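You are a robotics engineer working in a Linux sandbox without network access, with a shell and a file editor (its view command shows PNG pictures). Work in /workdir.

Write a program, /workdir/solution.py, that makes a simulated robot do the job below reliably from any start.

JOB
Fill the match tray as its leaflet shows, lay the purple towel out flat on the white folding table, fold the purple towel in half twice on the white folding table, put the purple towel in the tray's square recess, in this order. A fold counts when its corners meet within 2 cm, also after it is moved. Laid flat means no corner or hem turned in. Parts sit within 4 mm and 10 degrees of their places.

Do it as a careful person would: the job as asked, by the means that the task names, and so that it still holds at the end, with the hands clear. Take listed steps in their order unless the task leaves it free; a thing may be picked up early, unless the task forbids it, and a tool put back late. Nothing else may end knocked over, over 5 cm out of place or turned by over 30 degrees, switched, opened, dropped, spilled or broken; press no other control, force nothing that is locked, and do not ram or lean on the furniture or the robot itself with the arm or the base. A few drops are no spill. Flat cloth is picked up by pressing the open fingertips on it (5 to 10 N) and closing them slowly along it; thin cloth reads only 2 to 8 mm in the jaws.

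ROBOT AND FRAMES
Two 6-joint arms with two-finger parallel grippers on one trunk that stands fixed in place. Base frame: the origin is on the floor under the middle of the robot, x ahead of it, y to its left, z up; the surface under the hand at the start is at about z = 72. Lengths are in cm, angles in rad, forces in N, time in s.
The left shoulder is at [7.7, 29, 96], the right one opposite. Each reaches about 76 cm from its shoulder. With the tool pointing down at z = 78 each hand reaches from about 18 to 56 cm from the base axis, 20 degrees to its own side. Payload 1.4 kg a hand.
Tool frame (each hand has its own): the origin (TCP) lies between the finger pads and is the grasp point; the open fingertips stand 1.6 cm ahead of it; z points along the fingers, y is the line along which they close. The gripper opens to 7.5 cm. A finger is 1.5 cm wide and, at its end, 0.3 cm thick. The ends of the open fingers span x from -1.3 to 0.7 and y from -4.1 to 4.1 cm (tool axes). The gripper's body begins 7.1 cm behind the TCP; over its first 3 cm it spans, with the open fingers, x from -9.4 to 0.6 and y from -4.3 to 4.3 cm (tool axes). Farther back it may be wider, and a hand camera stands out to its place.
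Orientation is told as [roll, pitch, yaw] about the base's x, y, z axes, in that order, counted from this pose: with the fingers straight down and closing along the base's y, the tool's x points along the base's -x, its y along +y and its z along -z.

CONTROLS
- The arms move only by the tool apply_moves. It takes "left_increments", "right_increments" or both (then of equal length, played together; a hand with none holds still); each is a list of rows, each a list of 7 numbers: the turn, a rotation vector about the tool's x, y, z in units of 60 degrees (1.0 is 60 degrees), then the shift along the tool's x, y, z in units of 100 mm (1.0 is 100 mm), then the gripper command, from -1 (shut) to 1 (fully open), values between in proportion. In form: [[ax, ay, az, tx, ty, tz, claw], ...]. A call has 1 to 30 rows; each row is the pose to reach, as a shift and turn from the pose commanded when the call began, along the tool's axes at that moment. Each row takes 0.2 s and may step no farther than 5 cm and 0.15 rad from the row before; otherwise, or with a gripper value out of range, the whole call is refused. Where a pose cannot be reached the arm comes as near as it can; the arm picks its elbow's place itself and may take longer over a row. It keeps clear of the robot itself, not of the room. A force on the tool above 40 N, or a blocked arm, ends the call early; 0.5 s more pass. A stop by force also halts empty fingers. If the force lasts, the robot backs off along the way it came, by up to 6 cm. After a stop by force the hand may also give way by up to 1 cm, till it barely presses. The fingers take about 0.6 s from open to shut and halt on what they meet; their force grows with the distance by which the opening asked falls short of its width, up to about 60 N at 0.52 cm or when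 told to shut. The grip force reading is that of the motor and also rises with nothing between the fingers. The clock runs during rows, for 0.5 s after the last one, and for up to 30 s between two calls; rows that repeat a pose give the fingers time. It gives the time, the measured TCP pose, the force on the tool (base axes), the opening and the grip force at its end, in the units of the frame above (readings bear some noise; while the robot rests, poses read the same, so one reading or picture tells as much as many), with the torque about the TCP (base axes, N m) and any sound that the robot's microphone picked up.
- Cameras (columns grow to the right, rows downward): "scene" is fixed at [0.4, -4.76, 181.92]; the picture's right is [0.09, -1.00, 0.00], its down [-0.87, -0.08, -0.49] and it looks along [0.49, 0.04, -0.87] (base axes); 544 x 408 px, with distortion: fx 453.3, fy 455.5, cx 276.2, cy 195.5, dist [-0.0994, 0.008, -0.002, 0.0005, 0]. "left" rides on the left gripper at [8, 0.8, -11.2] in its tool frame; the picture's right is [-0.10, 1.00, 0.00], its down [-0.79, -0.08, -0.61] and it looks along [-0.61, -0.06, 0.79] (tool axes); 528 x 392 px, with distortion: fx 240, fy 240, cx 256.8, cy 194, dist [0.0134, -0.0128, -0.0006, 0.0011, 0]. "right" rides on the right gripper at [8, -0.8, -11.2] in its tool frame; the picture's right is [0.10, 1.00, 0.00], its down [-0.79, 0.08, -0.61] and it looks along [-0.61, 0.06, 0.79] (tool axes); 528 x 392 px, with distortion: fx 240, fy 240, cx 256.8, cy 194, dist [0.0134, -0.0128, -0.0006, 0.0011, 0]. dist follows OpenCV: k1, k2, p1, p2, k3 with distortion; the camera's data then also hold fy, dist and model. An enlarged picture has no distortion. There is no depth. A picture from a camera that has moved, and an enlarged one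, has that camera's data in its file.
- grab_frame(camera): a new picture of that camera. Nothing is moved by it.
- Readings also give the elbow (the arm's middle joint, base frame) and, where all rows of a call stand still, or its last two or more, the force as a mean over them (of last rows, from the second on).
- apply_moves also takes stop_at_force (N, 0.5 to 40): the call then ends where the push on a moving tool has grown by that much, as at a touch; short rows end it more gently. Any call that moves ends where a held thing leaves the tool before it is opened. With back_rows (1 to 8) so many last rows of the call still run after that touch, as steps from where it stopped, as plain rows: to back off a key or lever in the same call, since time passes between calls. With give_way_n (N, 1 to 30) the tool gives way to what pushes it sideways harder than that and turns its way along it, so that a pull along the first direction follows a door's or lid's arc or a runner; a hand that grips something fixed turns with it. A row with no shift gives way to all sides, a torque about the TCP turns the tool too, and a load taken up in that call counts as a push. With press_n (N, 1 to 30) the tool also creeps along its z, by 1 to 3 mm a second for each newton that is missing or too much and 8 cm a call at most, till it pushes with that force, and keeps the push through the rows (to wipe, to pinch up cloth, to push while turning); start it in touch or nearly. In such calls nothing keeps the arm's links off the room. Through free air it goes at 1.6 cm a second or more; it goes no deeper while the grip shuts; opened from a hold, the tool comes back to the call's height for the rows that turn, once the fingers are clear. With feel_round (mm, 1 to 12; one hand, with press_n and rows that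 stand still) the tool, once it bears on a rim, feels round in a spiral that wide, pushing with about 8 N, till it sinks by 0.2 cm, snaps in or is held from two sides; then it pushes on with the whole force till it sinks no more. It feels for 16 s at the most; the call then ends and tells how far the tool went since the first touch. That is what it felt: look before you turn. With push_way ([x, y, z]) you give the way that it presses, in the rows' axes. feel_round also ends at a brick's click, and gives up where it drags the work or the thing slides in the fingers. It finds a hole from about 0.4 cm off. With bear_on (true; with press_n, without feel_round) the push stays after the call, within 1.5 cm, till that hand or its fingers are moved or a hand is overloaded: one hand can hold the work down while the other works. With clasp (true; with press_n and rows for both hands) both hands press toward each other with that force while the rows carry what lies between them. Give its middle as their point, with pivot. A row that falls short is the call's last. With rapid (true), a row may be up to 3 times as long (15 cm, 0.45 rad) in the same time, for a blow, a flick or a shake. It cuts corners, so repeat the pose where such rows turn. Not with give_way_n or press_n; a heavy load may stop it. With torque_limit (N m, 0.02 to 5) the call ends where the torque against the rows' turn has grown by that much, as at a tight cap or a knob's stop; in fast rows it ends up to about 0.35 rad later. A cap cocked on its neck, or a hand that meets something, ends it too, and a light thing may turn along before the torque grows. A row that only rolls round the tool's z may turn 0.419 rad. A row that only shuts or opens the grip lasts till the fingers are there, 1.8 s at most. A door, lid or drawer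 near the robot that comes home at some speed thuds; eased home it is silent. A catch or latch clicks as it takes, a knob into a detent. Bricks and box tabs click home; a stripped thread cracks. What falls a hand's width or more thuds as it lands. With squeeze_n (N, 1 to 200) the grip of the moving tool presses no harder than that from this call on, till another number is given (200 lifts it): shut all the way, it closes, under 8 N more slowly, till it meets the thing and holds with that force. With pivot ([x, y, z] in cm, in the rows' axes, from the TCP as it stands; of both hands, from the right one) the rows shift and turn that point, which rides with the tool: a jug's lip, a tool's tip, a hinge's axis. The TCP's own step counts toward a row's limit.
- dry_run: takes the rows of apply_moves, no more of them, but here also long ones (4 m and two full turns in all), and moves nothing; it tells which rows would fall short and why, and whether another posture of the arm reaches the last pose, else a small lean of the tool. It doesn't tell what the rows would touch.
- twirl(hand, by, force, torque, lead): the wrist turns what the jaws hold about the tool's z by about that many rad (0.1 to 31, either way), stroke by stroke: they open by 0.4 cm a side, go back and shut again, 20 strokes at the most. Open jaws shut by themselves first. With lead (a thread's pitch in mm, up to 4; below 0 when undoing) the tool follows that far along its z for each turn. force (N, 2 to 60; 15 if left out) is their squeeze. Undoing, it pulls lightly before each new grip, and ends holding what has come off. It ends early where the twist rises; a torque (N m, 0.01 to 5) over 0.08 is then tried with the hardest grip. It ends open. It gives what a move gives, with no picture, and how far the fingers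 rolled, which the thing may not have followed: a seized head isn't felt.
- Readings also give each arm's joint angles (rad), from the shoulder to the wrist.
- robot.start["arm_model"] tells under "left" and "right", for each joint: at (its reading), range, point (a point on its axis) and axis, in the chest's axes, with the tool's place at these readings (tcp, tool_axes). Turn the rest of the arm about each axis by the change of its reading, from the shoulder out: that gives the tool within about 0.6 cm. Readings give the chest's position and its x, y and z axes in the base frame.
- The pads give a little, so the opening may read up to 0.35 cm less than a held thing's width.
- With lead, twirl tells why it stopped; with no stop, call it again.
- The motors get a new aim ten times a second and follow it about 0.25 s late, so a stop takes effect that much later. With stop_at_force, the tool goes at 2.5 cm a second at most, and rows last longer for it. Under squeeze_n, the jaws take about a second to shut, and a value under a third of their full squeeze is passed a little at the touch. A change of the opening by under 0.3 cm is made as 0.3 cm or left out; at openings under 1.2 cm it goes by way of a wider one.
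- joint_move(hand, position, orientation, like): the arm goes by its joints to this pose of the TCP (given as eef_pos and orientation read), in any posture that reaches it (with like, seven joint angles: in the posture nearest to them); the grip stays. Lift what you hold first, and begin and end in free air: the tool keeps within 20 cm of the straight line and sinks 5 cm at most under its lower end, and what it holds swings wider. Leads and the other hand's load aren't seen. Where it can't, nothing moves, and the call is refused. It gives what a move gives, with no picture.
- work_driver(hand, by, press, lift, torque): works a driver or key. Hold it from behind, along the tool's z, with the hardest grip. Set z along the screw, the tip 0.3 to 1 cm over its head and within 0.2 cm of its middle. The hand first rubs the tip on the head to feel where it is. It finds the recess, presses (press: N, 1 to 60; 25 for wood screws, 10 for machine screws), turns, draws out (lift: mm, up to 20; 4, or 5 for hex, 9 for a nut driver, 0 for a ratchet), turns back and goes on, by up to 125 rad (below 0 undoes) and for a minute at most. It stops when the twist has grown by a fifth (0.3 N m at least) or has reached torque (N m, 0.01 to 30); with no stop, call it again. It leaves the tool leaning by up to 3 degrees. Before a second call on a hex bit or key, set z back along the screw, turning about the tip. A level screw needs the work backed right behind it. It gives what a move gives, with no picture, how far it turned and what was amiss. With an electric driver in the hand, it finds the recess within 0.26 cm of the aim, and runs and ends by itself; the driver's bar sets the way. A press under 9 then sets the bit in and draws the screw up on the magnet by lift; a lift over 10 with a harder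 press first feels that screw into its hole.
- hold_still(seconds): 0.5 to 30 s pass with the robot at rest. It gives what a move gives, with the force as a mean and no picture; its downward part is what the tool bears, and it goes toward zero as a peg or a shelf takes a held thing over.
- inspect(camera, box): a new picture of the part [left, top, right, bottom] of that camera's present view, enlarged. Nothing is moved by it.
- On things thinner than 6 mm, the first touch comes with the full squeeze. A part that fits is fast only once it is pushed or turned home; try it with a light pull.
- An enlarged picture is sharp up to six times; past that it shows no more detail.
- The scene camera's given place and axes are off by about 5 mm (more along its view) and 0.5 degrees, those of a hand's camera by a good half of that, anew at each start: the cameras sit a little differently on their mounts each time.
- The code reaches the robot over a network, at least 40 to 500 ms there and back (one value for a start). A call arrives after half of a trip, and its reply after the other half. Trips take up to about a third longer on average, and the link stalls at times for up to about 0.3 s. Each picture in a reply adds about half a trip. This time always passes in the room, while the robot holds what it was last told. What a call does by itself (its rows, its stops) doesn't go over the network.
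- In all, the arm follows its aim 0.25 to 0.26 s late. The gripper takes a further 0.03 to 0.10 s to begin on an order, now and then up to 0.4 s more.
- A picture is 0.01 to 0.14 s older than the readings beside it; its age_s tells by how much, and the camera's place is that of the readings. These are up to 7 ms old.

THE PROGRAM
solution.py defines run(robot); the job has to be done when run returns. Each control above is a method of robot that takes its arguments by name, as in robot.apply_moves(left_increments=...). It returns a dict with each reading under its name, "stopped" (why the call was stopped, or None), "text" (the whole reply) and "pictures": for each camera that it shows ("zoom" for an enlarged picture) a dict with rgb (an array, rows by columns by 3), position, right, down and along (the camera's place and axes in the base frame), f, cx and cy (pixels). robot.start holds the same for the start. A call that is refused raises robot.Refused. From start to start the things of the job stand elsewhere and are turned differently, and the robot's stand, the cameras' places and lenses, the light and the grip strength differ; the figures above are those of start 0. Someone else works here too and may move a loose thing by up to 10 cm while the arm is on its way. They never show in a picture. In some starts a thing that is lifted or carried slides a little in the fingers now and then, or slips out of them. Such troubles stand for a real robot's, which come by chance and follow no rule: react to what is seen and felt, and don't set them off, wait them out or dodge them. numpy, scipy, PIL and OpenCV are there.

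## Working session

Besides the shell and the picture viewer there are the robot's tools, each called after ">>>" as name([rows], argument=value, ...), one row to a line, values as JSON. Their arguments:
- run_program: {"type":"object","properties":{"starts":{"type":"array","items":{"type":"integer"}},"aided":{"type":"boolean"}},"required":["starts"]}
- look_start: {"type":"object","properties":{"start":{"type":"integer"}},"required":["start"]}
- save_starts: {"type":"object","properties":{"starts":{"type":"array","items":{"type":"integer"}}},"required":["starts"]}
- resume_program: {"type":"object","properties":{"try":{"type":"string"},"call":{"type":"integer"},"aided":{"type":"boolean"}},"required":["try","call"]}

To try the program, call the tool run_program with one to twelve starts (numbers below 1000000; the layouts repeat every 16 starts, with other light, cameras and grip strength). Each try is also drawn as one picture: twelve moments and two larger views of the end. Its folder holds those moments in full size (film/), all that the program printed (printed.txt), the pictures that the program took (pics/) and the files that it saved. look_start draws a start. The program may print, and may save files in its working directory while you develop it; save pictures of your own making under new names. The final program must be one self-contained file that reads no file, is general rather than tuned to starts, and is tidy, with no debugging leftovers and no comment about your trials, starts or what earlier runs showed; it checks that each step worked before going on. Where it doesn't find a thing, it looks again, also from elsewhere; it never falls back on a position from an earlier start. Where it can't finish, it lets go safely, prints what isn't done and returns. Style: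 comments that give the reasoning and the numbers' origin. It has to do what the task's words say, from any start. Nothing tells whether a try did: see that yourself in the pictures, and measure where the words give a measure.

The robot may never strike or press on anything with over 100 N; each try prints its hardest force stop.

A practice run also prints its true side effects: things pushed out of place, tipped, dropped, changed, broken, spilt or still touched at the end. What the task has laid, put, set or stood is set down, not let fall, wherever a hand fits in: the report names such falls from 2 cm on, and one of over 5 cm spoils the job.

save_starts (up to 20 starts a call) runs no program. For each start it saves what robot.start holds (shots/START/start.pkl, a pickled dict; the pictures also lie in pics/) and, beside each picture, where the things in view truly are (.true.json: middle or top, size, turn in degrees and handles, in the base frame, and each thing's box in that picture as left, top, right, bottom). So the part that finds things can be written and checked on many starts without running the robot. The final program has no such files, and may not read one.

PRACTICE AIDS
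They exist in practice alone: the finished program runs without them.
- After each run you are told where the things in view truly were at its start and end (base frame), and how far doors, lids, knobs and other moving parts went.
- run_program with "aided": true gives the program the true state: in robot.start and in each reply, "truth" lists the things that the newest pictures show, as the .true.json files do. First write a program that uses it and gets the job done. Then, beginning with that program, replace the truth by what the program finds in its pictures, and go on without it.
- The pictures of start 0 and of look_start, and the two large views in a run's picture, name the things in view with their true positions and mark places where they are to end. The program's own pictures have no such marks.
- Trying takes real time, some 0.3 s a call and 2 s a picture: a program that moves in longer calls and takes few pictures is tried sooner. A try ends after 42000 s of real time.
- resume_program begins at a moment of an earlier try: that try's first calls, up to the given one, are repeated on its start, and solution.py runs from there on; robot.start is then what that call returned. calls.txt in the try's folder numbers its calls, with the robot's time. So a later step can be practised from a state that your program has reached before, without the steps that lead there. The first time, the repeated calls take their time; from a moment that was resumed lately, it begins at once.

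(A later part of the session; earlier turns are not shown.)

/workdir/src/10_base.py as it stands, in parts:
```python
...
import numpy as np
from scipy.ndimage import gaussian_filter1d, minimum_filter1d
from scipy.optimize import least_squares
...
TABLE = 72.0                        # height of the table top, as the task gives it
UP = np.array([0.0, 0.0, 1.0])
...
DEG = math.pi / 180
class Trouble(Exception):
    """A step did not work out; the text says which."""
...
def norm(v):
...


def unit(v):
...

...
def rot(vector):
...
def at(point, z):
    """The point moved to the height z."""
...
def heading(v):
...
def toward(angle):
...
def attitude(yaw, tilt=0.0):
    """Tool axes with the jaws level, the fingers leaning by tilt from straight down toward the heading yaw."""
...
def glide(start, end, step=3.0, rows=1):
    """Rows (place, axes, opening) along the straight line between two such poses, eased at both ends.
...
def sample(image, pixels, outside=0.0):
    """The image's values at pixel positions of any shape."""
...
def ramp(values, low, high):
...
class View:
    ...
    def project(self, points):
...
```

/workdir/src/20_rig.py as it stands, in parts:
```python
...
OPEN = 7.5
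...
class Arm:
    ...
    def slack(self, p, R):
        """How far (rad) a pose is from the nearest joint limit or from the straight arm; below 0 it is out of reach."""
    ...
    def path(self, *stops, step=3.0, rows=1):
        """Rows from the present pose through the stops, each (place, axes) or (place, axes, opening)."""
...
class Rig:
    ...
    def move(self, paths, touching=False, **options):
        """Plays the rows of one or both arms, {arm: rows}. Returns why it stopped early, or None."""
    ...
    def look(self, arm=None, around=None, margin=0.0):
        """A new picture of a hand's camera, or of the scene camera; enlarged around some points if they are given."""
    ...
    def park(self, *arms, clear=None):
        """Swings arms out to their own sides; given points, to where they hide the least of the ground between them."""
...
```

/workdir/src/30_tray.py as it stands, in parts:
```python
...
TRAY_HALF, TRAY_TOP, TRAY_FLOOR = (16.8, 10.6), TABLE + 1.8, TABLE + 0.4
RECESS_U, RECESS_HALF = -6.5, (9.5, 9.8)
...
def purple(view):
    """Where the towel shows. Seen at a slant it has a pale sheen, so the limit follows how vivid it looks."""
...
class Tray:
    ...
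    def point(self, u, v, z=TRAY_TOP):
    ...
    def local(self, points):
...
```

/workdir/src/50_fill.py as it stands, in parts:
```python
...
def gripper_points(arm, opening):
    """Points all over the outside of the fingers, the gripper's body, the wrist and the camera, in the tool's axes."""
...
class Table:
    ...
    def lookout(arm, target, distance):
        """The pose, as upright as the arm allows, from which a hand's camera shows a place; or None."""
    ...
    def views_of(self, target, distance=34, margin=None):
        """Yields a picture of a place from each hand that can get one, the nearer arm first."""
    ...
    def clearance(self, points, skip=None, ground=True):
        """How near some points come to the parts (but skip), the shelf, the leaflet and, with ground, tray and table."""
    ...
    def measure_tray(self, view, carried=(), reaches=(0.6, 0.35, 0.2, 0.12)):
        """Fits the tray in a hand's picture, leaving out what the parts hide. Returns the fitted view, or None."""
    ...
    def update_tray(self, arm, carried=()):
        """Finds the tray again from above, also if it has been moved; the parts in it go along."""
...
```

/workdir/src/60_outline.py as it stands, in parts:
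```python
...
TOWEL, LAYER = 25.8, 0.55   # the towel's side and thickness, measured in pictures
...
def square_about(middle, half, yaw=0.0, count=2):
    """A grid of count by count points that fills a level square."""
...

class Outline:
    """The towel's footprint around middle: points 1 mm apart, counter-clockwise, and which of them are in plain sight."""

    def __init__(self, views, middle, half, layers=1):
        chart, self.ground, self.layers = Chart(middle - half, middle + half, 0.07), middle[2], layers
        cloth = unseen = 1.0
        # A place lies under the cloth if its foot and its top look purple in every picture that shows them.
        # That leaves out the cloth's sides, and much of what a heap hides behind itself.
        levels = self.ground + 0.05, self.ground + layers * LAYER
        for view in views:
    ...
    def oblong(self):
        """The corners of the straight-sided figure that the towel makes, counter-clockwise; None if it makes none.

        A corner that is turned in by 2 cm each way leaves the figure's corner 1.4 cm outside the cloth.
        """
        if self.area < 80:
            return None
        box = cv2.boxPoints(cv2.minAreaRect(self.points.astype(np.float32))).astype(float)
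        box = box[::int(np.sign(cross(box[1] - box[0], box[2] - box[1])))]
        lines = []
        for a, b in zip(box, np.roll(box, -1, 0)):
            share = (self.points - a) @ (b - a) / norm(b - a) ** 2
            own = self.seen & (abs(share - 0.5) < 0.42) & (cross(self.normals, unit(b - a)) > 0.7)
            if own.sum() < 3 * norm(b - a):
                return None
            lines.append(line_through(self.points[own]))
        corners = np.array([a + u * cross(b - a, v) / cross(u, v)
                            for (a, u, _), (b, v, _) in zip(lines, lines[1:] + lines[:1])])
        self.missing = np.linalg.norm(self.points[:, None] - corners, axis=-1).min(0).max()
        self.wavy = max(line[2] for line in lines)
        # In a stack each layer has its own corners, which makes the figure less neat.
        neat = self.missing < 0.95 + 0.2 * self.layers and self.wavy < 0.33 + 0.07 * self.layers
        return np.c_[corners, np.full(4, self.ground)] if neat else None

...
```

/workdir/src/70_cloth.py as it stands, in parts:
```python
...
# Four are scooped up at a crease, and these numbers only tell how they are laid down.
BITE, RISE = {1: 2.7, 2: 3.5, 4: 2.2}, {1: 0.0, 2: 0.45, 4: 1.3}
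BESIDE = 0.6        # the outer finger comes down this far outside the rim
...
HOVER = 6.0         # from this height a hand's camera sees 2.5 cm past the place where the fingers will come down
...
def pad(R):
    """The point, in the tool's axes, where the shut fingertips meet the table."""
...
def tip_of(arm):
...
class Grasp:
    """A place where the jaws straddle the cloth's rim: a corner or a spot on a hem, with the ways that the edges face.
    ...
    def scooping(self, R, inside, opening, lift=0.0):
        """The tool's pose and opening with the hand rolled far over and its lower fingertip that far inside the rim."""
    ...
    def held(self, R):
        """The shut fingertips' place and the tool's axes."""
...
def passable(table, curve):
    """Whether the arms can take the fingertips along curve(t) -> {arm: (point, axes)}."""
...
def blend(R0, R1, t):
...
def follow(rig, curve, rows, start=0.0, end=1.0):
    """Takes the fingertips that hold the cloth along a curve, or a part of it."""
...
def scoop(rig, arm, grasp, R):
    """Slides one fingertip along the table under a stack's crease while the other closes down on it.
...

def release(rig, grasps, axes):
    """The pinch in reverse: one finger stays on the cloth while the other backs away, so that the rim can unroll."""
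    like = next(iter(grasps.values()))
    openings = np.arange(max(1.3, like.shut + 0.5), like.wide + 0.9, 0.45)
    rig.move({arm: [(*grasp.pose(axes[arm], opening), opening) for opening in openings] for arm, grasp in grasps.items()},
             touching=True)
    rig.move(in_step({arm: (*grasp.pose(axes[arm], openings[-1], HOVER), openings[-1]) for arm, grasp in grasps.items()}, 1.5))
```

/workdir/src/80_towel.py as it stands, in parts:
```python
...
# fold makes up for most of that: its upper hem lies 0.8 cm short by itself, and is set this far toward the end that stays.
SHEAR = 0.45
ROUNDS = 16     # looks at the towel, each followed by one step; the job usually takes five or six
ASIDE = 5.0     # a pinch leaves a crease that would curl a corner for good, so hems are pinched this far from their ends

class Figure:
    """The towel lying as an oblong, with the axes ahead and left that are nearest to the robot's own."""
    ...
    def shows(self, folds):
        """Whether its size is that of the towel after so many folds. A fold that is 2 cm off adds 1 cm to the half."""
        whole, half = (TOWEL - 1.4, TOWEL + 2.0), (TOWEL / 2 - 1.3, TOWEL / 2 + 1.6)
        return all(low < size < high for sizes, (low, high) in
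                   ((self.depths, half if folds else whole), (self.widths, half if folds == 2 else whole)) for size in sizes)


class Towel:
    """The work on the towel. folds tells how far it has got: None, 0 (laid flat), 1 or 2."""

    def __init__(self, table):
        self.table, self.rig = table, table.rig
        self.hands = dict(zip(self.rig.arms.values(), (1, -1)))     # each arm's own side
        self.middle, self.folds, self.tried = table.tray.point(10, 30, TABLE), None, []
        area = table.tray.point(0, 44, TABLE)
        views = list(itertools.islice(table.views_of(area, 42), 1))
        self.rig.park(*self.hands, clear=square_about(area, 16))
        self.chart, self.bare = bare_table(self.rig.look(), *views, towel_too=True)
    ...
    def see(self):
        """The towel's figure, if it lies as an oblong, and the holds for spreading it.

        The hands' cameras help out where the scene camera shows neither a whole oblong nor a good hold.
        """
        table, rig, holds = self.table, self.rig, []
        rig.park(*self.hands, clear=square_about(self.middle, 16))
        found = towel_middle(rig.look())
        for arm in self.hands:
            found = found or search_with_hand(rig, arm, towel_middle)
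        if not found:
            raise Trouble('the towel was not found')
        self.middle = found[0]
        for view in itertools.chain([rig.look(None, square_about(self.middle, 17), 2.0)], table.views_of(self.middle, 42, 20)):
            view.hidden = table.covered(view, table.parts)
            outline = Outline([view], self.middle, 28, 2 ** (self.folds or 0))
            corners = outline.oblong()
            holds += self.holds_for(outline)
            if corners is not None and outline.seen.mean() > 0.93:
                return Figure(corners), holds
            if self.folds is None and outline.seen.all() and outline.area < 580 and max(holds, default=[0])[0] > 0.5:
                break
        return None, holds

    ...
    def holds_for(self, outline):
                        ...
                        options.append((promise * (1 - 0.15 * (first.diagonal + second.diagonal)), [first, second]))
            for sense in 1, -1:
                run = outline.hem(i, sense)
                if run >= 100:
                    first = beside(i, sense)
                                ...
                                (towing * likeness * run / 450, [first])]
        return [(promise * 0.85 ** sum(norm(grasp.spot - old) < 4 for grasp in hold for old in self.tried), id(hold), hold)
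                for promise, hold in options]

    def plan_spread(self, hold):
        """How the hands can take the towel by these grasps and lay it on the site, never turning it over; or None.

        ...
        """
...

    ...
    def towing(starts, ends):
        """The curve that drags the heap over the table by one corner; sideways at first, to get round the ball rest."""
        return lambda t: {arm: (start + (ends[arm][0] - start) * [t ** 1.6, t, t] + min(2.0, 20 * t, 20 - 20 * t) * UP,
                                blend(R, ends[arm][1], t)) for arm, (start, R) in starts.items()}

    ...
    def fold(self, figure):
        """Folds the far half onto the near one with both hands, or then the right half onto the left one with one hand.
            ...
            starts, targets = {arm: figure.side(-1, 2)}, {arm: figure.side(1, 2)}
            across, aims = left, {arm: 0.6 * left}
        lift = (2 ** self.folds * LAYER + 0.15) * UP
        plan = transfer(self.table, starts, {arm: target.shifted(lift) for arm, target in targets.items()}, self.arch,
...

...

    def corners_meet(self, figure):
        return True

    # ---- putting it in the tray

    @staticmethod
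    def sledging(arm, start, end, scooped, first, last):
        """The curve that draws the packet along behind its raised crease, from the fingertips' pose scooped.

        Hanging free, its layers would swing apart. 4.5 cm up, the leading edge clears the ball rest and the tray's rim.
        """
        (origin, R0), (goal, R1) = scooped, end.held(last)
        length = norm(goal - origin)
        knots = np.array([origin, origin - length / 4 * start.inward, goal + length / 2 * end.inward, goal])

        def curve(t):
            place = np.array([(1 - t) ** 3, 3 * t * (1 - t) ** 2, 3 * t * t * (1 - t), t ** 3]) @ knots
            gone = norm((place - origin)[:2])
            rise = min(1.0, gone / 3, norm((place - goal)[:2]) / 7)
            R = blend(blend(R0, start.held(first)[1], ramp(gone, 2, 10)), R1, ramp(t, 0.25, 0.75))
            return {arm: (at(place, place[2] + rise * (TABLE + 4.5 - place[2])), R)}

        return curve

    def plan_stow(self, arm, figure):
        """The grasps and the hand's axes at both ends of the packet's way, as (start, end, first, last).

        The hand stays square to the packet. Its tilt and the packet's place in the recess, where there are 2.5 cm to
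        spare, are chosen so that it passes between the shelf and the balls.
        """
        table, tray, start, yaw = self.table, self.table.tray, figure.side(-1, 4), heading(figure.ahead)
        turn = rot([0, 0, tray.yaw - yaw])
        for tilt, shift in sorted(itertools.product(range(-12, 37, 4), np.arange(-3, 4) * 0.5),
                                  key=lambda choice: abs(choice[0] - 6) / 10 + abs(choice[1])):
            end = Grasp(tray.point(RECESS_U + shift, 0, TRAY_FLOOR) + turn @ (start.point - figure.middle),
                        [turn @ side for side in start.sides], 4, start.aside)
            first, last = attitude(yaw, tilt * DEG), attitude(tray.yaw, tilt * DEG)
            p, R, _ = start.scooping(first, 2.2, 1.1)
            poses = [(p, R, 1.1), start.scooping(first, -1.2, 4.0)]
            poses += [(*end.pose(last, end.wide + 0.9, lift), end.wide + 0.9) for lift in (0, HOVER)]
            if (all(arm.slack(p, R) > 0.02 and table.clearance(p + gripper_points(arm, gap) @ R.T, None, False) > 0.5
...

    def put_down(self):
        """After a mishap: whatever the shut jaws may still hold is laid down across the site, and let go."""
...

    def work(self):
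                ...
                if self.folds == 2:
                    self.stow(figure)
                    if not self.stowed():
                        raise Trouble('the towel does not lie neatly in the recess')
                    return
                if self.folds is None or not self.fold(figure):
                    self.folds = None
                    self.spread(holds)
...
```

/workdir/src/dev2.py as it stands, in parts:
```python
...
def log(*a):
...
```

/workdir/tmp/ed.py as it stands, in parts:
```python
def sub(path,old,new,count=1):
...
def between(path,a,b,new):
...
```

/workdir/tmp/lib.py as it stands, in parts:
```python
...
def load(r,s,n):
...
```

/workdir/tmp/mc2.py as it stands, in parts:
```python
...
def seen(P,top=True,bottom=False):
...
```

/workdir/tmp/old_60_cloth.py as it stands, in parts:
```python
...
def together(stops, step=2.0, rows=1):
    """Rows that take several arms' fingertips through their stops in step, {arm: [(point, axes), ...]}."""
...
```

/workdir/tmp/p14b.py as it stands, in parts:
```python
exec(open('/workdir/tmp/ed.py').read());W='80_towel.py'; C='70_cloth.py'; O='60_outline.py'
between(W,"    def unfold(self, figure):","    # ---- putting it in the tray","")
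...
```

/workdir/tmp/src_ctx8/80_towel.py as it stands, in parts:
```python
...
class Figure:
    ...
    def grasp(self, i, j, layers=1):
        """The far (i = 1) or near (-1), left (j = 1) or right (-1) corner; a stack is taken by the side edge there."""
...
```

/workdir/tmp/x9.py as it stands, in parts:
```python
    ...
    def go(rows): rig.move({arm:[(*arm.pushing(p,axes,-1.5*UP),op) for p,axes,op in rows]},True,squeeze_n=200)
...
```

View /workdir/tmp/a.png

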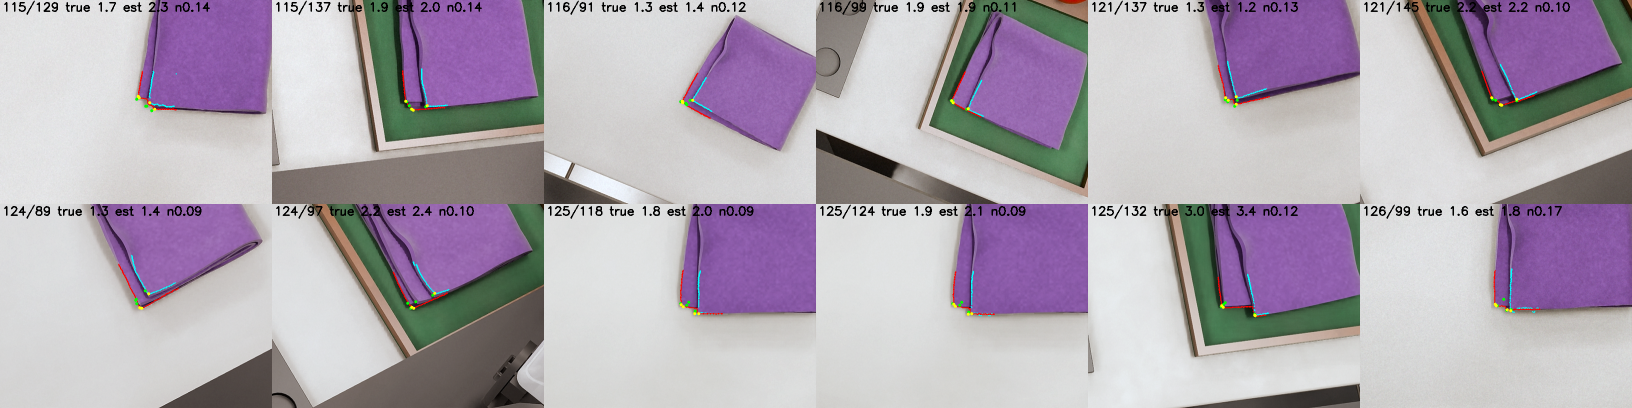

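```bash
cd /workdir; cp -r src src_bak_ctx15; cat tmp/ed.py; cat > tmp/p1.py <<'E'
exec(open('/workdir/tmp/ed.py').read())
W='80_towel.py'; C='70_cloth.py'; O='60_outline.py'
sub(B,"from scipy.ndimage import gaussian_filter1d, minimum_filter1d","from scipy.ndimage import gaussian_filter, gaussian_filter1d, median_filter, minimum_filter1d")
sub(O,'''class Outline:
    """The towel's footprint''','''def corner_spread(view, corner, diagonal, layers):
    """How far apart the corners of a stack's layers lie, seen from above; None if the picture doesn't show that place.

    Rays fan out from inside the corner. On each, the first sharp step in brightness is the top layer's rim and the end
    of the purple is the whole stack's. The corners are the outermost points of these two rims.
    """
    radii, ways = np.arange(0, 9, 0.03), np.array([toward(heading(diagonal) + turn * DEG) for turn in range(-48, 49)])
    top, middle = (corner + level * LAYER * UP - 5.5 * diagonal + ways[:, None] * radii[:, None]
                   for level in (layers - 0.1, layers / 2))
    if sample(view.hidden, view.project(top[20:-20, :220]), 1).any() or unit(view.c - corner)[2] < math.cos(35 * DEG):
        return None
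    brightness = np.log(sample(view.rgb.mean(2), view.project(top)) + 0.03)
    slope = abs(gaussian_filter(brightness, (0.7, 1.3), (0, 1))) / 0.03
    # Wrinkles change the brightness by less than 55 percent per cm; the innermost 1.8 cm tell the grain.
    step = (slope > max(0.55, 7 * np.median(slope[:, :60]))) & (radii > 1)
    beyond = np.logical_and.accumulate(sample(purple(view), view.project(middle))[:, ::-1] < 0.5, 1)[:, ::-1]
    corners = []
    for fan, edge, rays in (top, step, [48]), (middle, beyond, [21, 48, 75]):
        rim = fan[np.arange(len(fan)), median_filter(edge.argmax(1), 5)]
        corners += list(rim[(rim @ ways[rays].T).argmax(0), :2])
    return cdist(corners, corners).max()


class Outline:
    """The towel's footprint''')
sub(O,'''        self.missing = np.linalg.norm(self.points[:, None] - corners, axis=-1).min(0).max()
        self.wavy = max(line[2] for line in lines)
        # In a stack each layer has its own corners, which makes the figure less neat.
        neat = self.missing < 0.95 + 0.2 * self.layers and self.wavy < 0.33 + 0.07 * self.layers
''','''        missing, wavy = cdist(self.points, corners).min(0).max(), max(line[2] for line in lines)
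        # In a stack each layer has its own corners, which makes the figure less neat.
        neat = missing < 0.95 + 0.2 * self.layers and wavy < 0.33 + 0.07 * self.layers
''')
sub(C,"BITE, RISE = {1: 2.7, 2: 3.5, 4: 2.2}","BITE, RISE = {1: 2.7, 2: 3.5, 4: 3.3}")
sub(C,'''def release(rig, grasps, axes):''','''def unscoop(rig, arm, grasp):
    """The upper finger lifts off the stack, and the lower one slides out sideways from under it."""
    p, R, _ = arm.pose
    way = math.copysign(0.5, R[:, 1] @ grasp.inward) * R[:, 1]
    rows = [(p + (opening - arm.gap) * way, R, opening) for opening in (1.5, 2.0, 2.5, 3.0, 3.0)]
    rig.move({arm: rows + glide(rows[-1], (rows[-1][0] - 4 * grasp.inward + UP, R, 3.0), 0.6)}, touching=True)
    rig.move({arm: arm.path((arm.pose[0] + HOVER * UP, R), step=1.5)})


def release(rig, grasps, axes):''')
sub(W,'''SHEAR = 0.45
ROUNDS = 16     # looks at the towel, each followed by one step; the job usually takes five or six
''','''SHEAR = 0.6
MEET = 1.85     # corners have to meet within 2 cm; pictures overstate their distance by 0.15, give or take 0.2
ROUNDS = 36     # looks at the towel, each followed by one step; a fold that is done again adds about six
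''')
between(W,'''        """Whether its size is that of the towel after so many folds.''','''

class Towel:''','''        """Whether its size is that of the towel after so many folds. A hem that is turned in takes 2 cm or more."""
        return all(TOWEL / 2 - 2.1 < min(sizes) and max(sizes) < TOWEL / 2 + 1.9 if halved else
                   TOWEL - 1.8 < min(sizes) and TOWEL - 1.4 < np.mean(sizes) and max(sizes) < TOWEL + 2
                   for sizes, halved in ((self.depths, folds > 0), (self.widths, folds > 1)))
''')
sub(W,"table.views_of(self.middle, 42, 20))","table.views_of(self.middle, 42, 25))")
between(W,'''        return [(promise * 0.85 ** sum(''','''
    def plan_spread''','''
        def handy(hold):
            """An edge that runs ahead makes one arm reach across the other, above all if it is the towel's left one."""
            spots = [grasp.spot for grasp in hold]
            loss = 0.75 if np.mean(spots, 0)[1] > outline.middle[1] else 0.25
            return (1 - loss * ramp(abs(unit(spots[0] - spots[-1])[0]), 0.8, 0.92)) * 0.85 ** sum(
                norm(spot - old) < 4 for spot in spots for old in self.tried)

        return [(promise * handy(hold), id(hold), hold) for promise, hold in options]
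''')
sub(W,'''            across, aims = left, {arm: 0.6 * left}
''','''            # The upper half is laid a little too far: it falls 4 mm short by itself, and as much again on its way to the tray.
            across, aims = left, {arm: 1.35 * left + 0.3 * ahead}
''')
between(W,'''    def corners_meet(self, figure):''','''    def put_down(self):''','''    def corners_meet(self, figure):
        """Whether the folded towel's corners lie together, at its near left corner and after one fold also at its right."""
        for j in (1, -1)[:3 - self.folds]:
            corner, diagonal = figure.corners[-1, j], unit(j * figure.left - figure.ahead)
            self.rig.park(*self.hands, clear=square_about(figure.middle, 16))
            views = itertools.chain([self.rig.look(None, [corner], 6.5)], self.table.views_of(corner, 27, 6.5))
            if next(filter(None, (corner_spread(view, corner, diagonal, 2 ** self.folds) for view in views)), MEET) >= MEET:
                return False
        return True

    # ---- putting it in the tray

    @staticmethod
    def sledging(arm, start, end, scooped, first, last):
        """The curve that draws the packet along behind its raised crease, from the fingertips' pose scooped.

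        Hanging free, its layers would swing apart; lying flat, the lowest would drag behind. With the crease 8.5 cm up
        a third of it trails. Over the recess the crease comes down steeply, so that the corners stay where they are.
        """
        (origin, R0), (goal, R1) = scooped, end.held(last)
        high = at(goal + 2 * end.inward, TABLE + 8.5)
        length = norm(high - origin)
        knots = np.array([origin, origin - length / 4 * start.inward, high + length / 2 * end.inward, high])

        def curve(t):
            if t > 0.8:
                down = (t - 0.8) / 0.2
                return {arm: (high + (goal - high) * [down ** 2, down ** 2, down], R1)}
            t /= 0.8
            place = np.array([(1 - t) ** 3, 3 * t * (1 - t) ** 2, 3 * t * t * (1 - t), t ** 3]) @ knots
            gone = norm((place - origin)[:2])
            R = blend(blend(R0, start.held(first)[1], ramp(gone, 2, 10)), R1, ramp(t, 0.25, 0.75))
            return {arm: (at(place, np.interp(gone, (0, 6), (origin[2], high[2]))), R)}

        return curve

    def plan_stow(self, arm, figure):
        """The grasps and the hand's axes at both ends of the packet's way, as (start, end, first, last).

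        The hand takes the last crease 3.5 cm from the hems, which keeps the layers from rolling over each other there.
        Its tilt, and the packet's place and turn in the recess, are chosen so that it passes between shelf and balls.
        """
        table, tray, yaw = self.table, self.table.tray, heading(figure.ahead)
        start = Grasp(figure.corners[-1, -1], [-figure.left, -figure.ahead], 4, 3.5)
        for tilt, shift, skew in sorted(itertools.product(range(-4, 37, 4), np.arange(-3, 5) * 0.5, range(-8, 13, 4)),
                                        key=lambda choice: norm(np.subtract(choice, (2, 0, 0)) / (8, 1, 6))):
            turn = rot([0, 0, tray.yaw + skew * DEG - yaw])
            # The crease is let go 9 mm up, with the packet a little left of the middle: it unrolls to the right.
            end = Grasp(tray.point(RECESS_U + shift, 0.8, TRAY_FLOOR + 0.9) + turn @ (start.point - figure.middle),
                        [turn @ side for side in start.sides], 4, start.aside)
            first, last = attitude(yaw, tilt * DEG), attitude(tray.yaw + skew * DEG, tilt * DEG)
            (p, R, _), (place, axes) = start.scooping(first, 2.2, 1.1), end.pose(last, end.shut)
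            poses = [(p, R, 1.1), start.scooping(first, -1.2, 4.0), (place, axes, 3.0)]
            poses += [(place - 3 * end.inward + lift * UP, axes, 3.0) for lift in (1, HOVER)]
            if (all(arm.slack(p, R) > 0.02 and table.clearance(p + gripper_points(arm, gap) @ R.T, None, False) > 0.5
                    for p, R, gap in poses)
                    and passable(table, self.sledging(arm, start, end, (p + R @ pad(R), R), first, last))):
                return start, end, first, last
        raise Trouble('the recess is out of reach')

    def stow(self, figure):
        """Takes the packet by its last crease, where no layer can slip out, and lays it in the recess."""
        table, rig, arm = self.table, self.rig, self.rig.arms['right']
        pose = table.lookout(arm, table.tray.point(0, 0), 34)
        if pose:
            rig.go(arm, *pose, OPEN)
            table.update_tray(arm)
        start, end, first, last = self.plan_stow(arm, figure)
        scoop(rig, arm, start, first)
        curve = self.sledging(arm, start, end, (tip_of(arm), arm.pose[1]), first, last)
        for rows, *part in (8, 0.0, 0.12), (30, 0.12, 0.8), (14, 0.8, 1.0):
            follow(rig, curve, rows, *part)
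        unscoop(rig, arm, end)
        self.middle = table.tray.point(RECESS_U, 0, TRAY_FLOOR)

    def stowed(self):
        """Whether a hand's picture shows the packet inside the recess, as small as before and with its corners together."""
        for view in self.table.views_of(self.middle, 30, 13):
            outline = Outline([self.table.measure_tray(view) or view], self.middle, 16, 4)
            if outline.area > 100 and outline.seen.mean() > 0.9:
                inside = self.table.tray.local(np.c_[outline.points, np.zeros(len(outline.points))])[:, :2] - (RECESS_U, 0)
                box = cv2.boxPoints(cv2.minAreaRect(outline.points.astype(np.float32)))
                figure = Figure(np.c_[box, np.full(4, TRAY_FLOOR)])
                return ((abs(inside) < np.add(RECESS_HALF, 0.3)).all() and max(figure.depths + figure.widths) < TOWEL / 2 + 3
                        and self.corners_meet(figure))
        return False

''')
sub(W,'''                    self.stow(figure)
                    if not self.stowed():
                        raise Trouble('the towel does not lie neatly in the recess')
                    return
                if self.folds is None or not self.fold(figure):
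''','''                    self.stow(figure)
                    if self.stowed():
                        return
                    self.folds = None
                elif self.folds is None or not self.fold(figure):
''')
sub(W,'''min(2.0, 20 * t, 20 - 20 * t) * UP''','''min(3.0, 30 * t, 30 - 30 * t) * UP''')
E
python3 tmp/p1.py; python3 - <<'E'
import pickle,glob,numpy as np
P=np.array([pickle.load(open(f,'rb'))['pictures']['scene']['position'] for f in glob.glob('/workdir/shots/*/start.pkl')]);print(len(P),P.min(0),P.max(0))
E
sed -n '/    def shows/,/^class Towel/p;/def handy/,/def plan_spread/p' src/80_towel.py
```

```text
def sub(path,old,new,count=1):
    path='/workdir/src/'+path;s=open(path).read()
    assert old in s,(path,old[:60])
    open(path,'w').write(s.replace(old,new) if count==0 else s.replace(old,new,count))
def between(path,a,b,new):
    path='/workdir/src/'+path;s=open(path).read();i=s.index(a);j=s.index(b,i) if b else len(s)
    open(path,'w').write(s[:i]+new+s[j:])
B,R,T,P,F,C,M,DV='10_base.py','20_rig.py','30_tray.py','40_parts.py','50_fill.py','60_cloth.py','90_main.py','dev2.py'
17 [ -7.04 -83.64 146.9 ] [ 74.64  12.54 221.17]
    def shows(self, folds):
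        """Whether its size is that of the towel after so many folds. A hem that is turned in takes 2 cm or more."""
        return all(TOWEL / 2 - 2.1 < min(sizes) and max(sizes) < TOWEL / 2 + 1.9 if halved else
                   TOWEL - 1.8 < min(sizes) and TOWEL - 1.4 < np.mean(sizes) and max(sizes) < TOWEL + 2
                   for sizes, halved in ((self.depths, folds > 0), (self.widths, folds > 1)))


class Towel:
        def handy(hold):
            """An edge that runs ahead makes one arm reach across the other, above all if it is the towel's left one."""
            spots = [grasp.spot for grasp in hold]
            loss = 0.75 if np.mean(spots, 0)[1] > outline.middle[1] else 0.25
            return (1 - loss * ramp(abs(unit(spots[0] - spots[-1])[0]), 0.8, 0.92)) * 0.85 ** sum(
                norm(spot - old) < 4 for spot in spots for old in self.tried)

        return [(promise * handy(hold), id(hold), hold) for promise, hold in options]

    def plan_spread(self, hold):
```

```bash
cd /workdir; python3 - <<'E'
import pickle,glob,numpy as np
np.set_printoptions(precision=0,suppress=True)
for s in list(range(16))+[126]:
    p=np.array(pickle.load(open(f'/workdir/shots/{s}/start.pkl','rb'))['pictures']['scene']['position'])
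    print(s,p,[round(np.degrees(np.arctan2(np.linalg.norm((p-q)[:2]),p[2]-73))) for q in ([28,25,73],[28,0,73],[24,-25,73])],end=' | ')
E
sed -n 200,497p src/50_fill.py
```

```text
0 [  0.  -5. 182.] [20, 14, 16] | 1 [ 11.   8. 183.] [12, 10, 18] | 2 [ 75. -35. 167.] [39, 32, 29] | 3 [ 15.  11. 188.] [10, 8, 18] | 4 [ -5.  12. 217.] [14, 14, 18] | 5 [ -0. -83. 147.] [56, 50, 40] | 6 [ -7.   7. 215.] [15, 14, 17] | 7 [ -1.   1. 184.] [19, 14, 18] | 8 [ -3. -78. 152.] [54, 47, 37] | 9 [ 20. -84. 149.] [55, 48, 38] | 10 [  5.   6. 221.] [12, 9, 14] | 11 [ 17. -65. 159.] [47, 37, 25] | 12 [  5.   8. 184.] [14, 12, 19] | 13 [  7.  12. 219.] [10, 9, 16] | 14 [ 10.  13. 184.] [11, 11, 20] | 15 [ 18.   9. 185.] [10, 7, 17] | 126 [  1.  10. 218.] [12, 11, 16] |         if not part.square or turn % 90 == 0:
            yield 0.0, tilt, R
        elif askew:
            yield 1.5, tilt, R
        if part.ball and centre[0] < 26 and tilt in (-20, 0, 15, 28):
            for lean in 15, 27, 39:     # a ball near the shelf is also taken with the hand leaning out
                yield lean / 80, tilt, rot([0, lean * DEG, 0]) @ R


def stances(table, arm, part, centre, axes, seating=False, askew=False):
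    """The ways in which an arm can hold a part at a place, as (cost, tilt, axes of the hand), the best first."""
    radial, result = heading(centre - SHOULDER[arm.side]), []
    for cost, tilt, R in attitudes(part, centre, axes, askew):
        p, hover = hand_for(part, centre, R), hover_for(part, R)
        slack = min(arm.slack(p, R), arm.slack(p + hover, R))
        if slack < 0.04:
            continue
        shape = gripper_points(arm, round(jaws_for(part, axes, R) - 0.7 * seating, 1))
        body = p + shape @ R.T
        room = min(table.clearance(body, part, not seating), table.clearance(np.r_[body + hover / 2, body + hover], part))
        if seating and not part.ball:
            room, slack = map(min, (room, slack), best_lean(table, arm, part, centre, R, shape))
        if room < 0.25 or slack < 0.04:
            continue
        sight = np.linspace(centre, p + R @ arm.eye + (0 if seating else hover), 12)[2:]
        towel = np.linalg.norm(table.towel[:, None] - body[shape[:, 2] > 0, :2], axis=-1).min(initial=9)
        result.append((cost + 0.035 * abs(tilt - 10) + 0.08 * seating * max(0, tilt - 20) + 0.25 * abs(wrap(heading(-R[:, 0]) - radial))
                       + 4 * max(0, 0.3 - slack) + 2 * max(0, 1.1 - room) + 0.4 * max(0, 2.5 - towel)
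                       + 0.6 * max(0, 1.3 - table.clearance(sight, part, False)), tilt, R))
    return sorted(result, key=lambda stance: stance[0])


def best_move(table, part, start, goal, seating):
    """The cheapest way to carry a part from start to goal, each (middle, axes).

    An upright part must keep its lean in the jaws, so the hand needs the same tilt at both ends.
    Returns (cost, arm, axes of the hand at the start, axes of the hand at the goal), or None.
    """
    options = []
    for arm in table.rig.arms.values():
        puts = stances(table, arm, part, *goal, seating)
        takes = stances(table, arm, part, *start, askew=not seating) if puts else []
        for tilt in TILTS:
            take = next((stance for stance in takes if stance[1] == tilt), None)
            put = next((stance for stance in puts if part.ball or stance[1] == tilt), None)
            if take and put:
                options.append((take[0] + put[0], arm, take[2], put[2]))
    return min(options, key=lambda option: option[0], default=None)


def plan(table, part):
    """How to take a part to its seat, or else to a free place from which that can be done.

    Returns (cost, arm, axes of the hand at the start, axes of the hand at the goal, the free place or None), or None.
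    """
    start, seat = (part.centre, part.axes), (part.seat(table.tray), table.tray.axes)
    direct = best_move(table, part, start, seat, True)
    options = [(*direct, None)] if direct else []
    if direct and (direct[0] < 3.5 or part.ball):
        return options[0]
    places = [at(xy, TABLE + part.height / 2) for xy in table.chart.xy[::6, ::6][table.room[::6, ::6] > 3.5]]
    places = [place for place in places if table.holds(place) and place[0] > 27 and table.tray.local(place)[1] > 15
              and table.clearance(place[None], part, False) > 5]
    places.sort(key=lambda place: max(norm(place - seat[0]), norm(place - part.centre)) + place[0] / 2)
    for place in places[:24:4]:
        goal = place, rot([0, 0, heading(place - SHOULDER['right'])])
        first = best_move(table, part, start, goal, False)
        onward = first and best_move(table, part, goal, seat, True)
        if onward:
            options.append((first[0] + onward[0] + 1, *first[1:], place))
        if len(options) >= 3:
            break
    return min(options, key=lambda option: option[0], default=None)


def close_look(table, arm, part):
    """Measures a part twice from the hand that hovers over it. Returns whether it lies still, where it was expected."""
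    def fit(view, guess):
        level = TABLE + part.height / 2
        centre, axes, quality = part.fit(view, at(guess, level), part.axes, [1, 1, 0.4 if part.ball else 0.25],
                                         [0, 0, 0.3 * part.square], (0.9, 0.5, 0.25, 0.12))
        # A ball may lie 7 mm higher, on its rest. The others' height is better known than their size tells it.
        return centre if part.ball else view.on_plane(view.project(centre), level), axes, quality

    expected, part.likeness = part.centre, 0.0
    whole = table.rig.look(arm)
    table.note(whole)
    if norm((part.centre - expected)[:2]) > 1.8:
        return False
    first = fit(whole, part.centre)[0]
    centre, axes, quality = fit(table.rig.look(arm, [first], part.height / 2 + 2.0), first)
    if quality < (0.25 if part.likeness > 0.45 else 0.5):
        part.refuted.append(expected)
        part.centre, part.likeness = None, 0.0
        return False
    part.centre, part.axes, part.likeness = centre, axes, 0.9
    return norm((centre - first)[:2]) < 0.8


def take_part(table, arm, part, R):
    """Picks a part up. Returns its pose in the tool's axes, or None if it has to be looked for again."""
    rig, hover, opening, before = table.rig, hover_for(part, R), jaws_for(part, part.axes, R), part.axes
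    if rig.go(arm, hand_for(part, part.centre, R) + hover, R, opening) or not close_look(table, arm, part):
        return None
    if part.square:
        turn = wrap(heading(part.axes[:, 0]) - heading(before[:, 0]), math.pi / 2)
        if abs(turn) > 12 * DEG:
            return None
        R = rot([0, 0, turn]) @ R
    p = hand_for(part, part.centre, R)
    if rig.move({arm: arm.path((p + 0.7 * hover, R), (p, R), step=1.3, rows=2)}):
        return None
    rig.settle(arm, p, R)
    p, R, _ = arm.pose
    hold = (part.centre - p) @ R * [1, 0, 1], R.T @ part.axes
    rig.grip({arm: 0.0}, 2, squeeze_n=SQUEEZE)
    if not holding(arm, part) or rig.move({arm: arm.path((p + 0.4 * hover, R), step=1.0)}) or not holding(arm, part):
        let_go(rig, arm, opening, hover)
        return None
    return hold


def holding(arm, part):
    """Whether the jaws are as far apart as the part is wide; the pads give by up to 3.5 mm."""
    return 2 * part.half - 0.5 < arm.gap < 2 * part.half * (1.42 if part.square else 1) + 0.3


def let_go(rig, arm, opening, step):
    rig.grip({arm: opening})
    p, R, _ = arm.pose
    rig.move({arm: arm.path((p + step, R), step=1.6)})
    rig.renew(arm)


def upright(part, hold, R, axes):
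    """The tool's axes, turned a little so that the held part stands upright and, if square, square to these axes."""
    if part.ball:
        return R
    R = rot(np.cross(R @ hold[1][:, 2], UP)) @ R
    if part.square:
        R = rot([0, 0, wrap(heading(axes[:, 0]) - heading(R @ hold[1][:, 0]), math.pi / 2)]) @ R
    return R


def sight_seat(table, arm, part, hold):
    """Where a held part's pocket is, as this hand sees it in one enlarged picture: its mouth and its axes."""
    mouth = at(part.seat(table.tray), TRAY_TOP)
    p, R, _ = arm.pose
    part.centre, part.axes = p + R @ hold[0], R @ hold[1]
    view = table.rig.look(arm, [mouth, part.centre], 5.0)
    fitted = table.measure_tray(view, [part]) or view
    # The part too was placed by where its ray met a level plane, so an error in the hand's height cancels.
    return view.on_plane(fitted.project(mouth), TRAY_TOP), view.R @ fitted.R.T @ table.tray.axes


def seat_ball(table, arm, part, hold, R):
    """Lowers a ball into its hole, where it has 2 cm of room and centres itself. Returns whether it got there."""
    p = part.seat(table.tray) - R @ hold[0]
    return not table.rig.move({arm: arm.path((p + 2 * UP, R), step=2.0) + glide((p + 2 * UP, R, 0), (p, R, 0), 0.5)})


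def seat_in_pocket(table, arm, part, hold, R, miss):
    """Puts a held part into its pocket; miss (cm) shifts the first touch. Returns whether it reached the floor.

    A pocket is only 1 mm wider on each side, less than the joints' friction lets the arm aim. So the part leans, dips
    its low edge in well clear of the wall, is pushed against that wall, which lines it up, and is righted as it sinks.
    The pushes are 2 to 4 N: more than the joints' friction, less than what would slide the tray.
    """
    rig = table.rig
    mouth, axes = at(part.seat(table.tray), TRAY_TOP), table.tray.axes
    low = best_lean(table, arm, part, part.seat(table.tray), R, gripper_points(arm, arm.gap + 0.9))[2]
    aside, foot = np.cross(UP, low), hold[0] - part.height / 2 * hold[1][:, 2]
    start = (miss[0] - 0.65) * low + miss[1] * aside

    def pose(place, lean):
        """The tool's pose with the middle of the part's foot at that place."""
        leaning = rot(lean * aside) @ upright(part, hold, R, axes)
        return place - leaning @ foot, leaning

    def where():
        return arm.pose[0] + arm.pose[1] @ foot

    def push(step, lean, *forces):
        """Moves the foot on by a step, if nothing holds it, with these forces (toward the low side, aside, down)."""
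        goal = pose(where() + step, lean)
        rig.move({arm: arm.path(*[arm.pushing(*goal, np.array([low, aside, -UP]).T @ force) for force in forces],
                                step=0.6, rows=2)}, touching=True)
        return where()[2] - TRAY_TOP

    if rig.move({arm: arm.path(pose(mouth + start + 1.5 * UP, LEAN), step=1.6, rows=2)}):
        return False
    mouth, axes = sight_seat(table, arm, part, hold)
    rig.move({arm: arm.path(pose(mouth + start + 0.8 * UP, LEAN), pose(mouth + start + 0.1 * UP, LEAN), step=0.4, rows=2)},
             touching=True)
    touch = where()[2] - TRAY_TOP
    for _ in range(3):
        before, touch = touch, push(-0.1 * UP, LEAN, (0, 0, 1.5))
        if touch > before - 0.2:
            break
    push(0.5 * low, LEAN, (1.0, 0, 2.5), (2.5, 0, 2.5))
    if (where() - mouth) @ low < 0:     # friction has held it short of the wall
        push(0.3 * low, LEAN, (3.5, 0, 1.5))
    push(0.2 * low, LEAN, (2.5, 2, 2.5), (2.5, -2, 2.5), (2.5, 0, 2.5))
    if norm((where() - mouth)[:2]) > 1.1:
        return False
    height = push(-0.3 * UP, 0.0, (1.5, 0, 3))
    for _ in range(3):
        before = height
        if height > TRAY_FLOOR - TRAY_TOP + 0.15:
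            height = push(-0.2 * UP, 0.0, (0, 2, 3.5), (-2, 0, 3.5), (0, -2, 3.5), (2, 0, 3.5), (0, 0, 4))
        if height > before - 0.15:
            break
    # The floor is 1.4 cm under the rim. A part that has slid in the jaws still shows that drop after its first touch.
    seated = height < -0.8 or height < touch - 1.05
    if seated:
        push(0 * UP, 0.0, (0, 0, 1))
    return seated


def check_seated(table, view, part):
    """Whether a picture shows a part in its seat. A pocket leaves no choice of place, so it only has to be still there."""
    part.centre, part.axes = part.seat(table.tray), table.tray.axes
    fitted = table.measure_tray(view, [part]) or view
    if part.ball:
        fitted.hidden = view.hidden
        centre, _, quality = part.fit(fitted, part.centre, part.axes, [0.5, 0.5, 0.05], [0, 0, 0], (0.5, 0.3, 0.15))
        part.seated = quality > 0.35 and norm((centre - part.centre)[:2]) < 0.6
    else:
        top = ring(at(part.centre, TRAY_FLOOR + part.height), 0.7 * part.half, 12)[0]
        part.seated = sample(part.tint(view), fitted.project(top)).mean() > 0.5
    return part.seated


def set_down(table, arm, part, hold, centre, R):
    """Stands a held part on the table."""
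    rig = table.rig
    R = upright(part, hold, R, R @ hold[1])
    p = centre - R @ hold[0]
    rig.go(arm, p + 2 * UP, R)
    rig.move({arm: arm.path((p - 0.1 * UP, R), step=0.5)}, touching=True)
    part.centre, part.axes = arm.pose[0] + arm.pose[1] @ hold[0], rot([0, 0, heading(R @ hold[1][:, 0])])
    let_go(rig, arm, min(OPEN, arm.gap + 1.4), hover_for(part, R))


def fetch(table, part):
    """One attempt to bring a part nearer to its seat. Returns False if there is none to make."""
    for _ in range(2):
        if part.centre is None:
            table.search([part])
        if part.centre is None:
            part.refuted.clear()
    move = part.centre is not None and plan(table, part)
    if move:
        carry_part(table, part, *move[1:])
    return bool(move)


def carry_part(table, part, arm, R_take, R_put, place):
    """Picks a part up and seats it or, given a place, stands it there. One that won't go in is put back."""
    rig = table.rig
    hold = take_part(table, arm, part, R_take)
    if hold is None:
        return
    if place is not None:
        set_down(table, arm, part, hold, place, R_put)
        return
    origin = part.centre
    try:
        for miss in (0, 0), (-0.5, 0.25), (0.45, -0.25), (0, 0):
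            rig.go(arm, at(hand_for(part, part.seat(table.tray), R_put), 85.0), R_put)
            if not holding(arm, part):
                break
            p, R, _ = arm.pose
            part.centre, part.axes = p + R @ hold[0], R @ hold[1]
            table.update_tray(arm, [part])
            if seat_ball(table, arm, part, hold, R_put) if part.ball else seat_in_pocket(table, arm, part, hold, R_put, miss):
                let_go(rig, arm, min(OPEN, arm.gap + 1.0), 1.2 * hover_for(part, R_put))
                seat = part.seat(table.tray)
                views = itertools.chain([rig.look(arm, [seat], 6.0)], table.views_of(seat, 30, 12))
                any(check_seated(table, view, part) for view in views)
                break
    finally:
        if arm.opening == 0 and holding(arm, part):
            set_down(table, arm, part, hold, origin, R_take)
        elif not part.seated:
            part.centre, part.likeness = None, 0.0


def fill_tray(table):
    """Goes through the leaflet's steps. Within a step, a part that its neighbour shuts in waits for that neighbour."""
    table.search(table.parts)
    for step in table.parts[:3], table.parts[3:5], table.parts[5:]:
        for _ in range(5 * len(step)):
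            if not any(fetch(table, part) for part in step if not part.seated):
                break
        for part in step:
            if not part.seated:
                raise Trouble(f'the {part.name} is not in its place')
```

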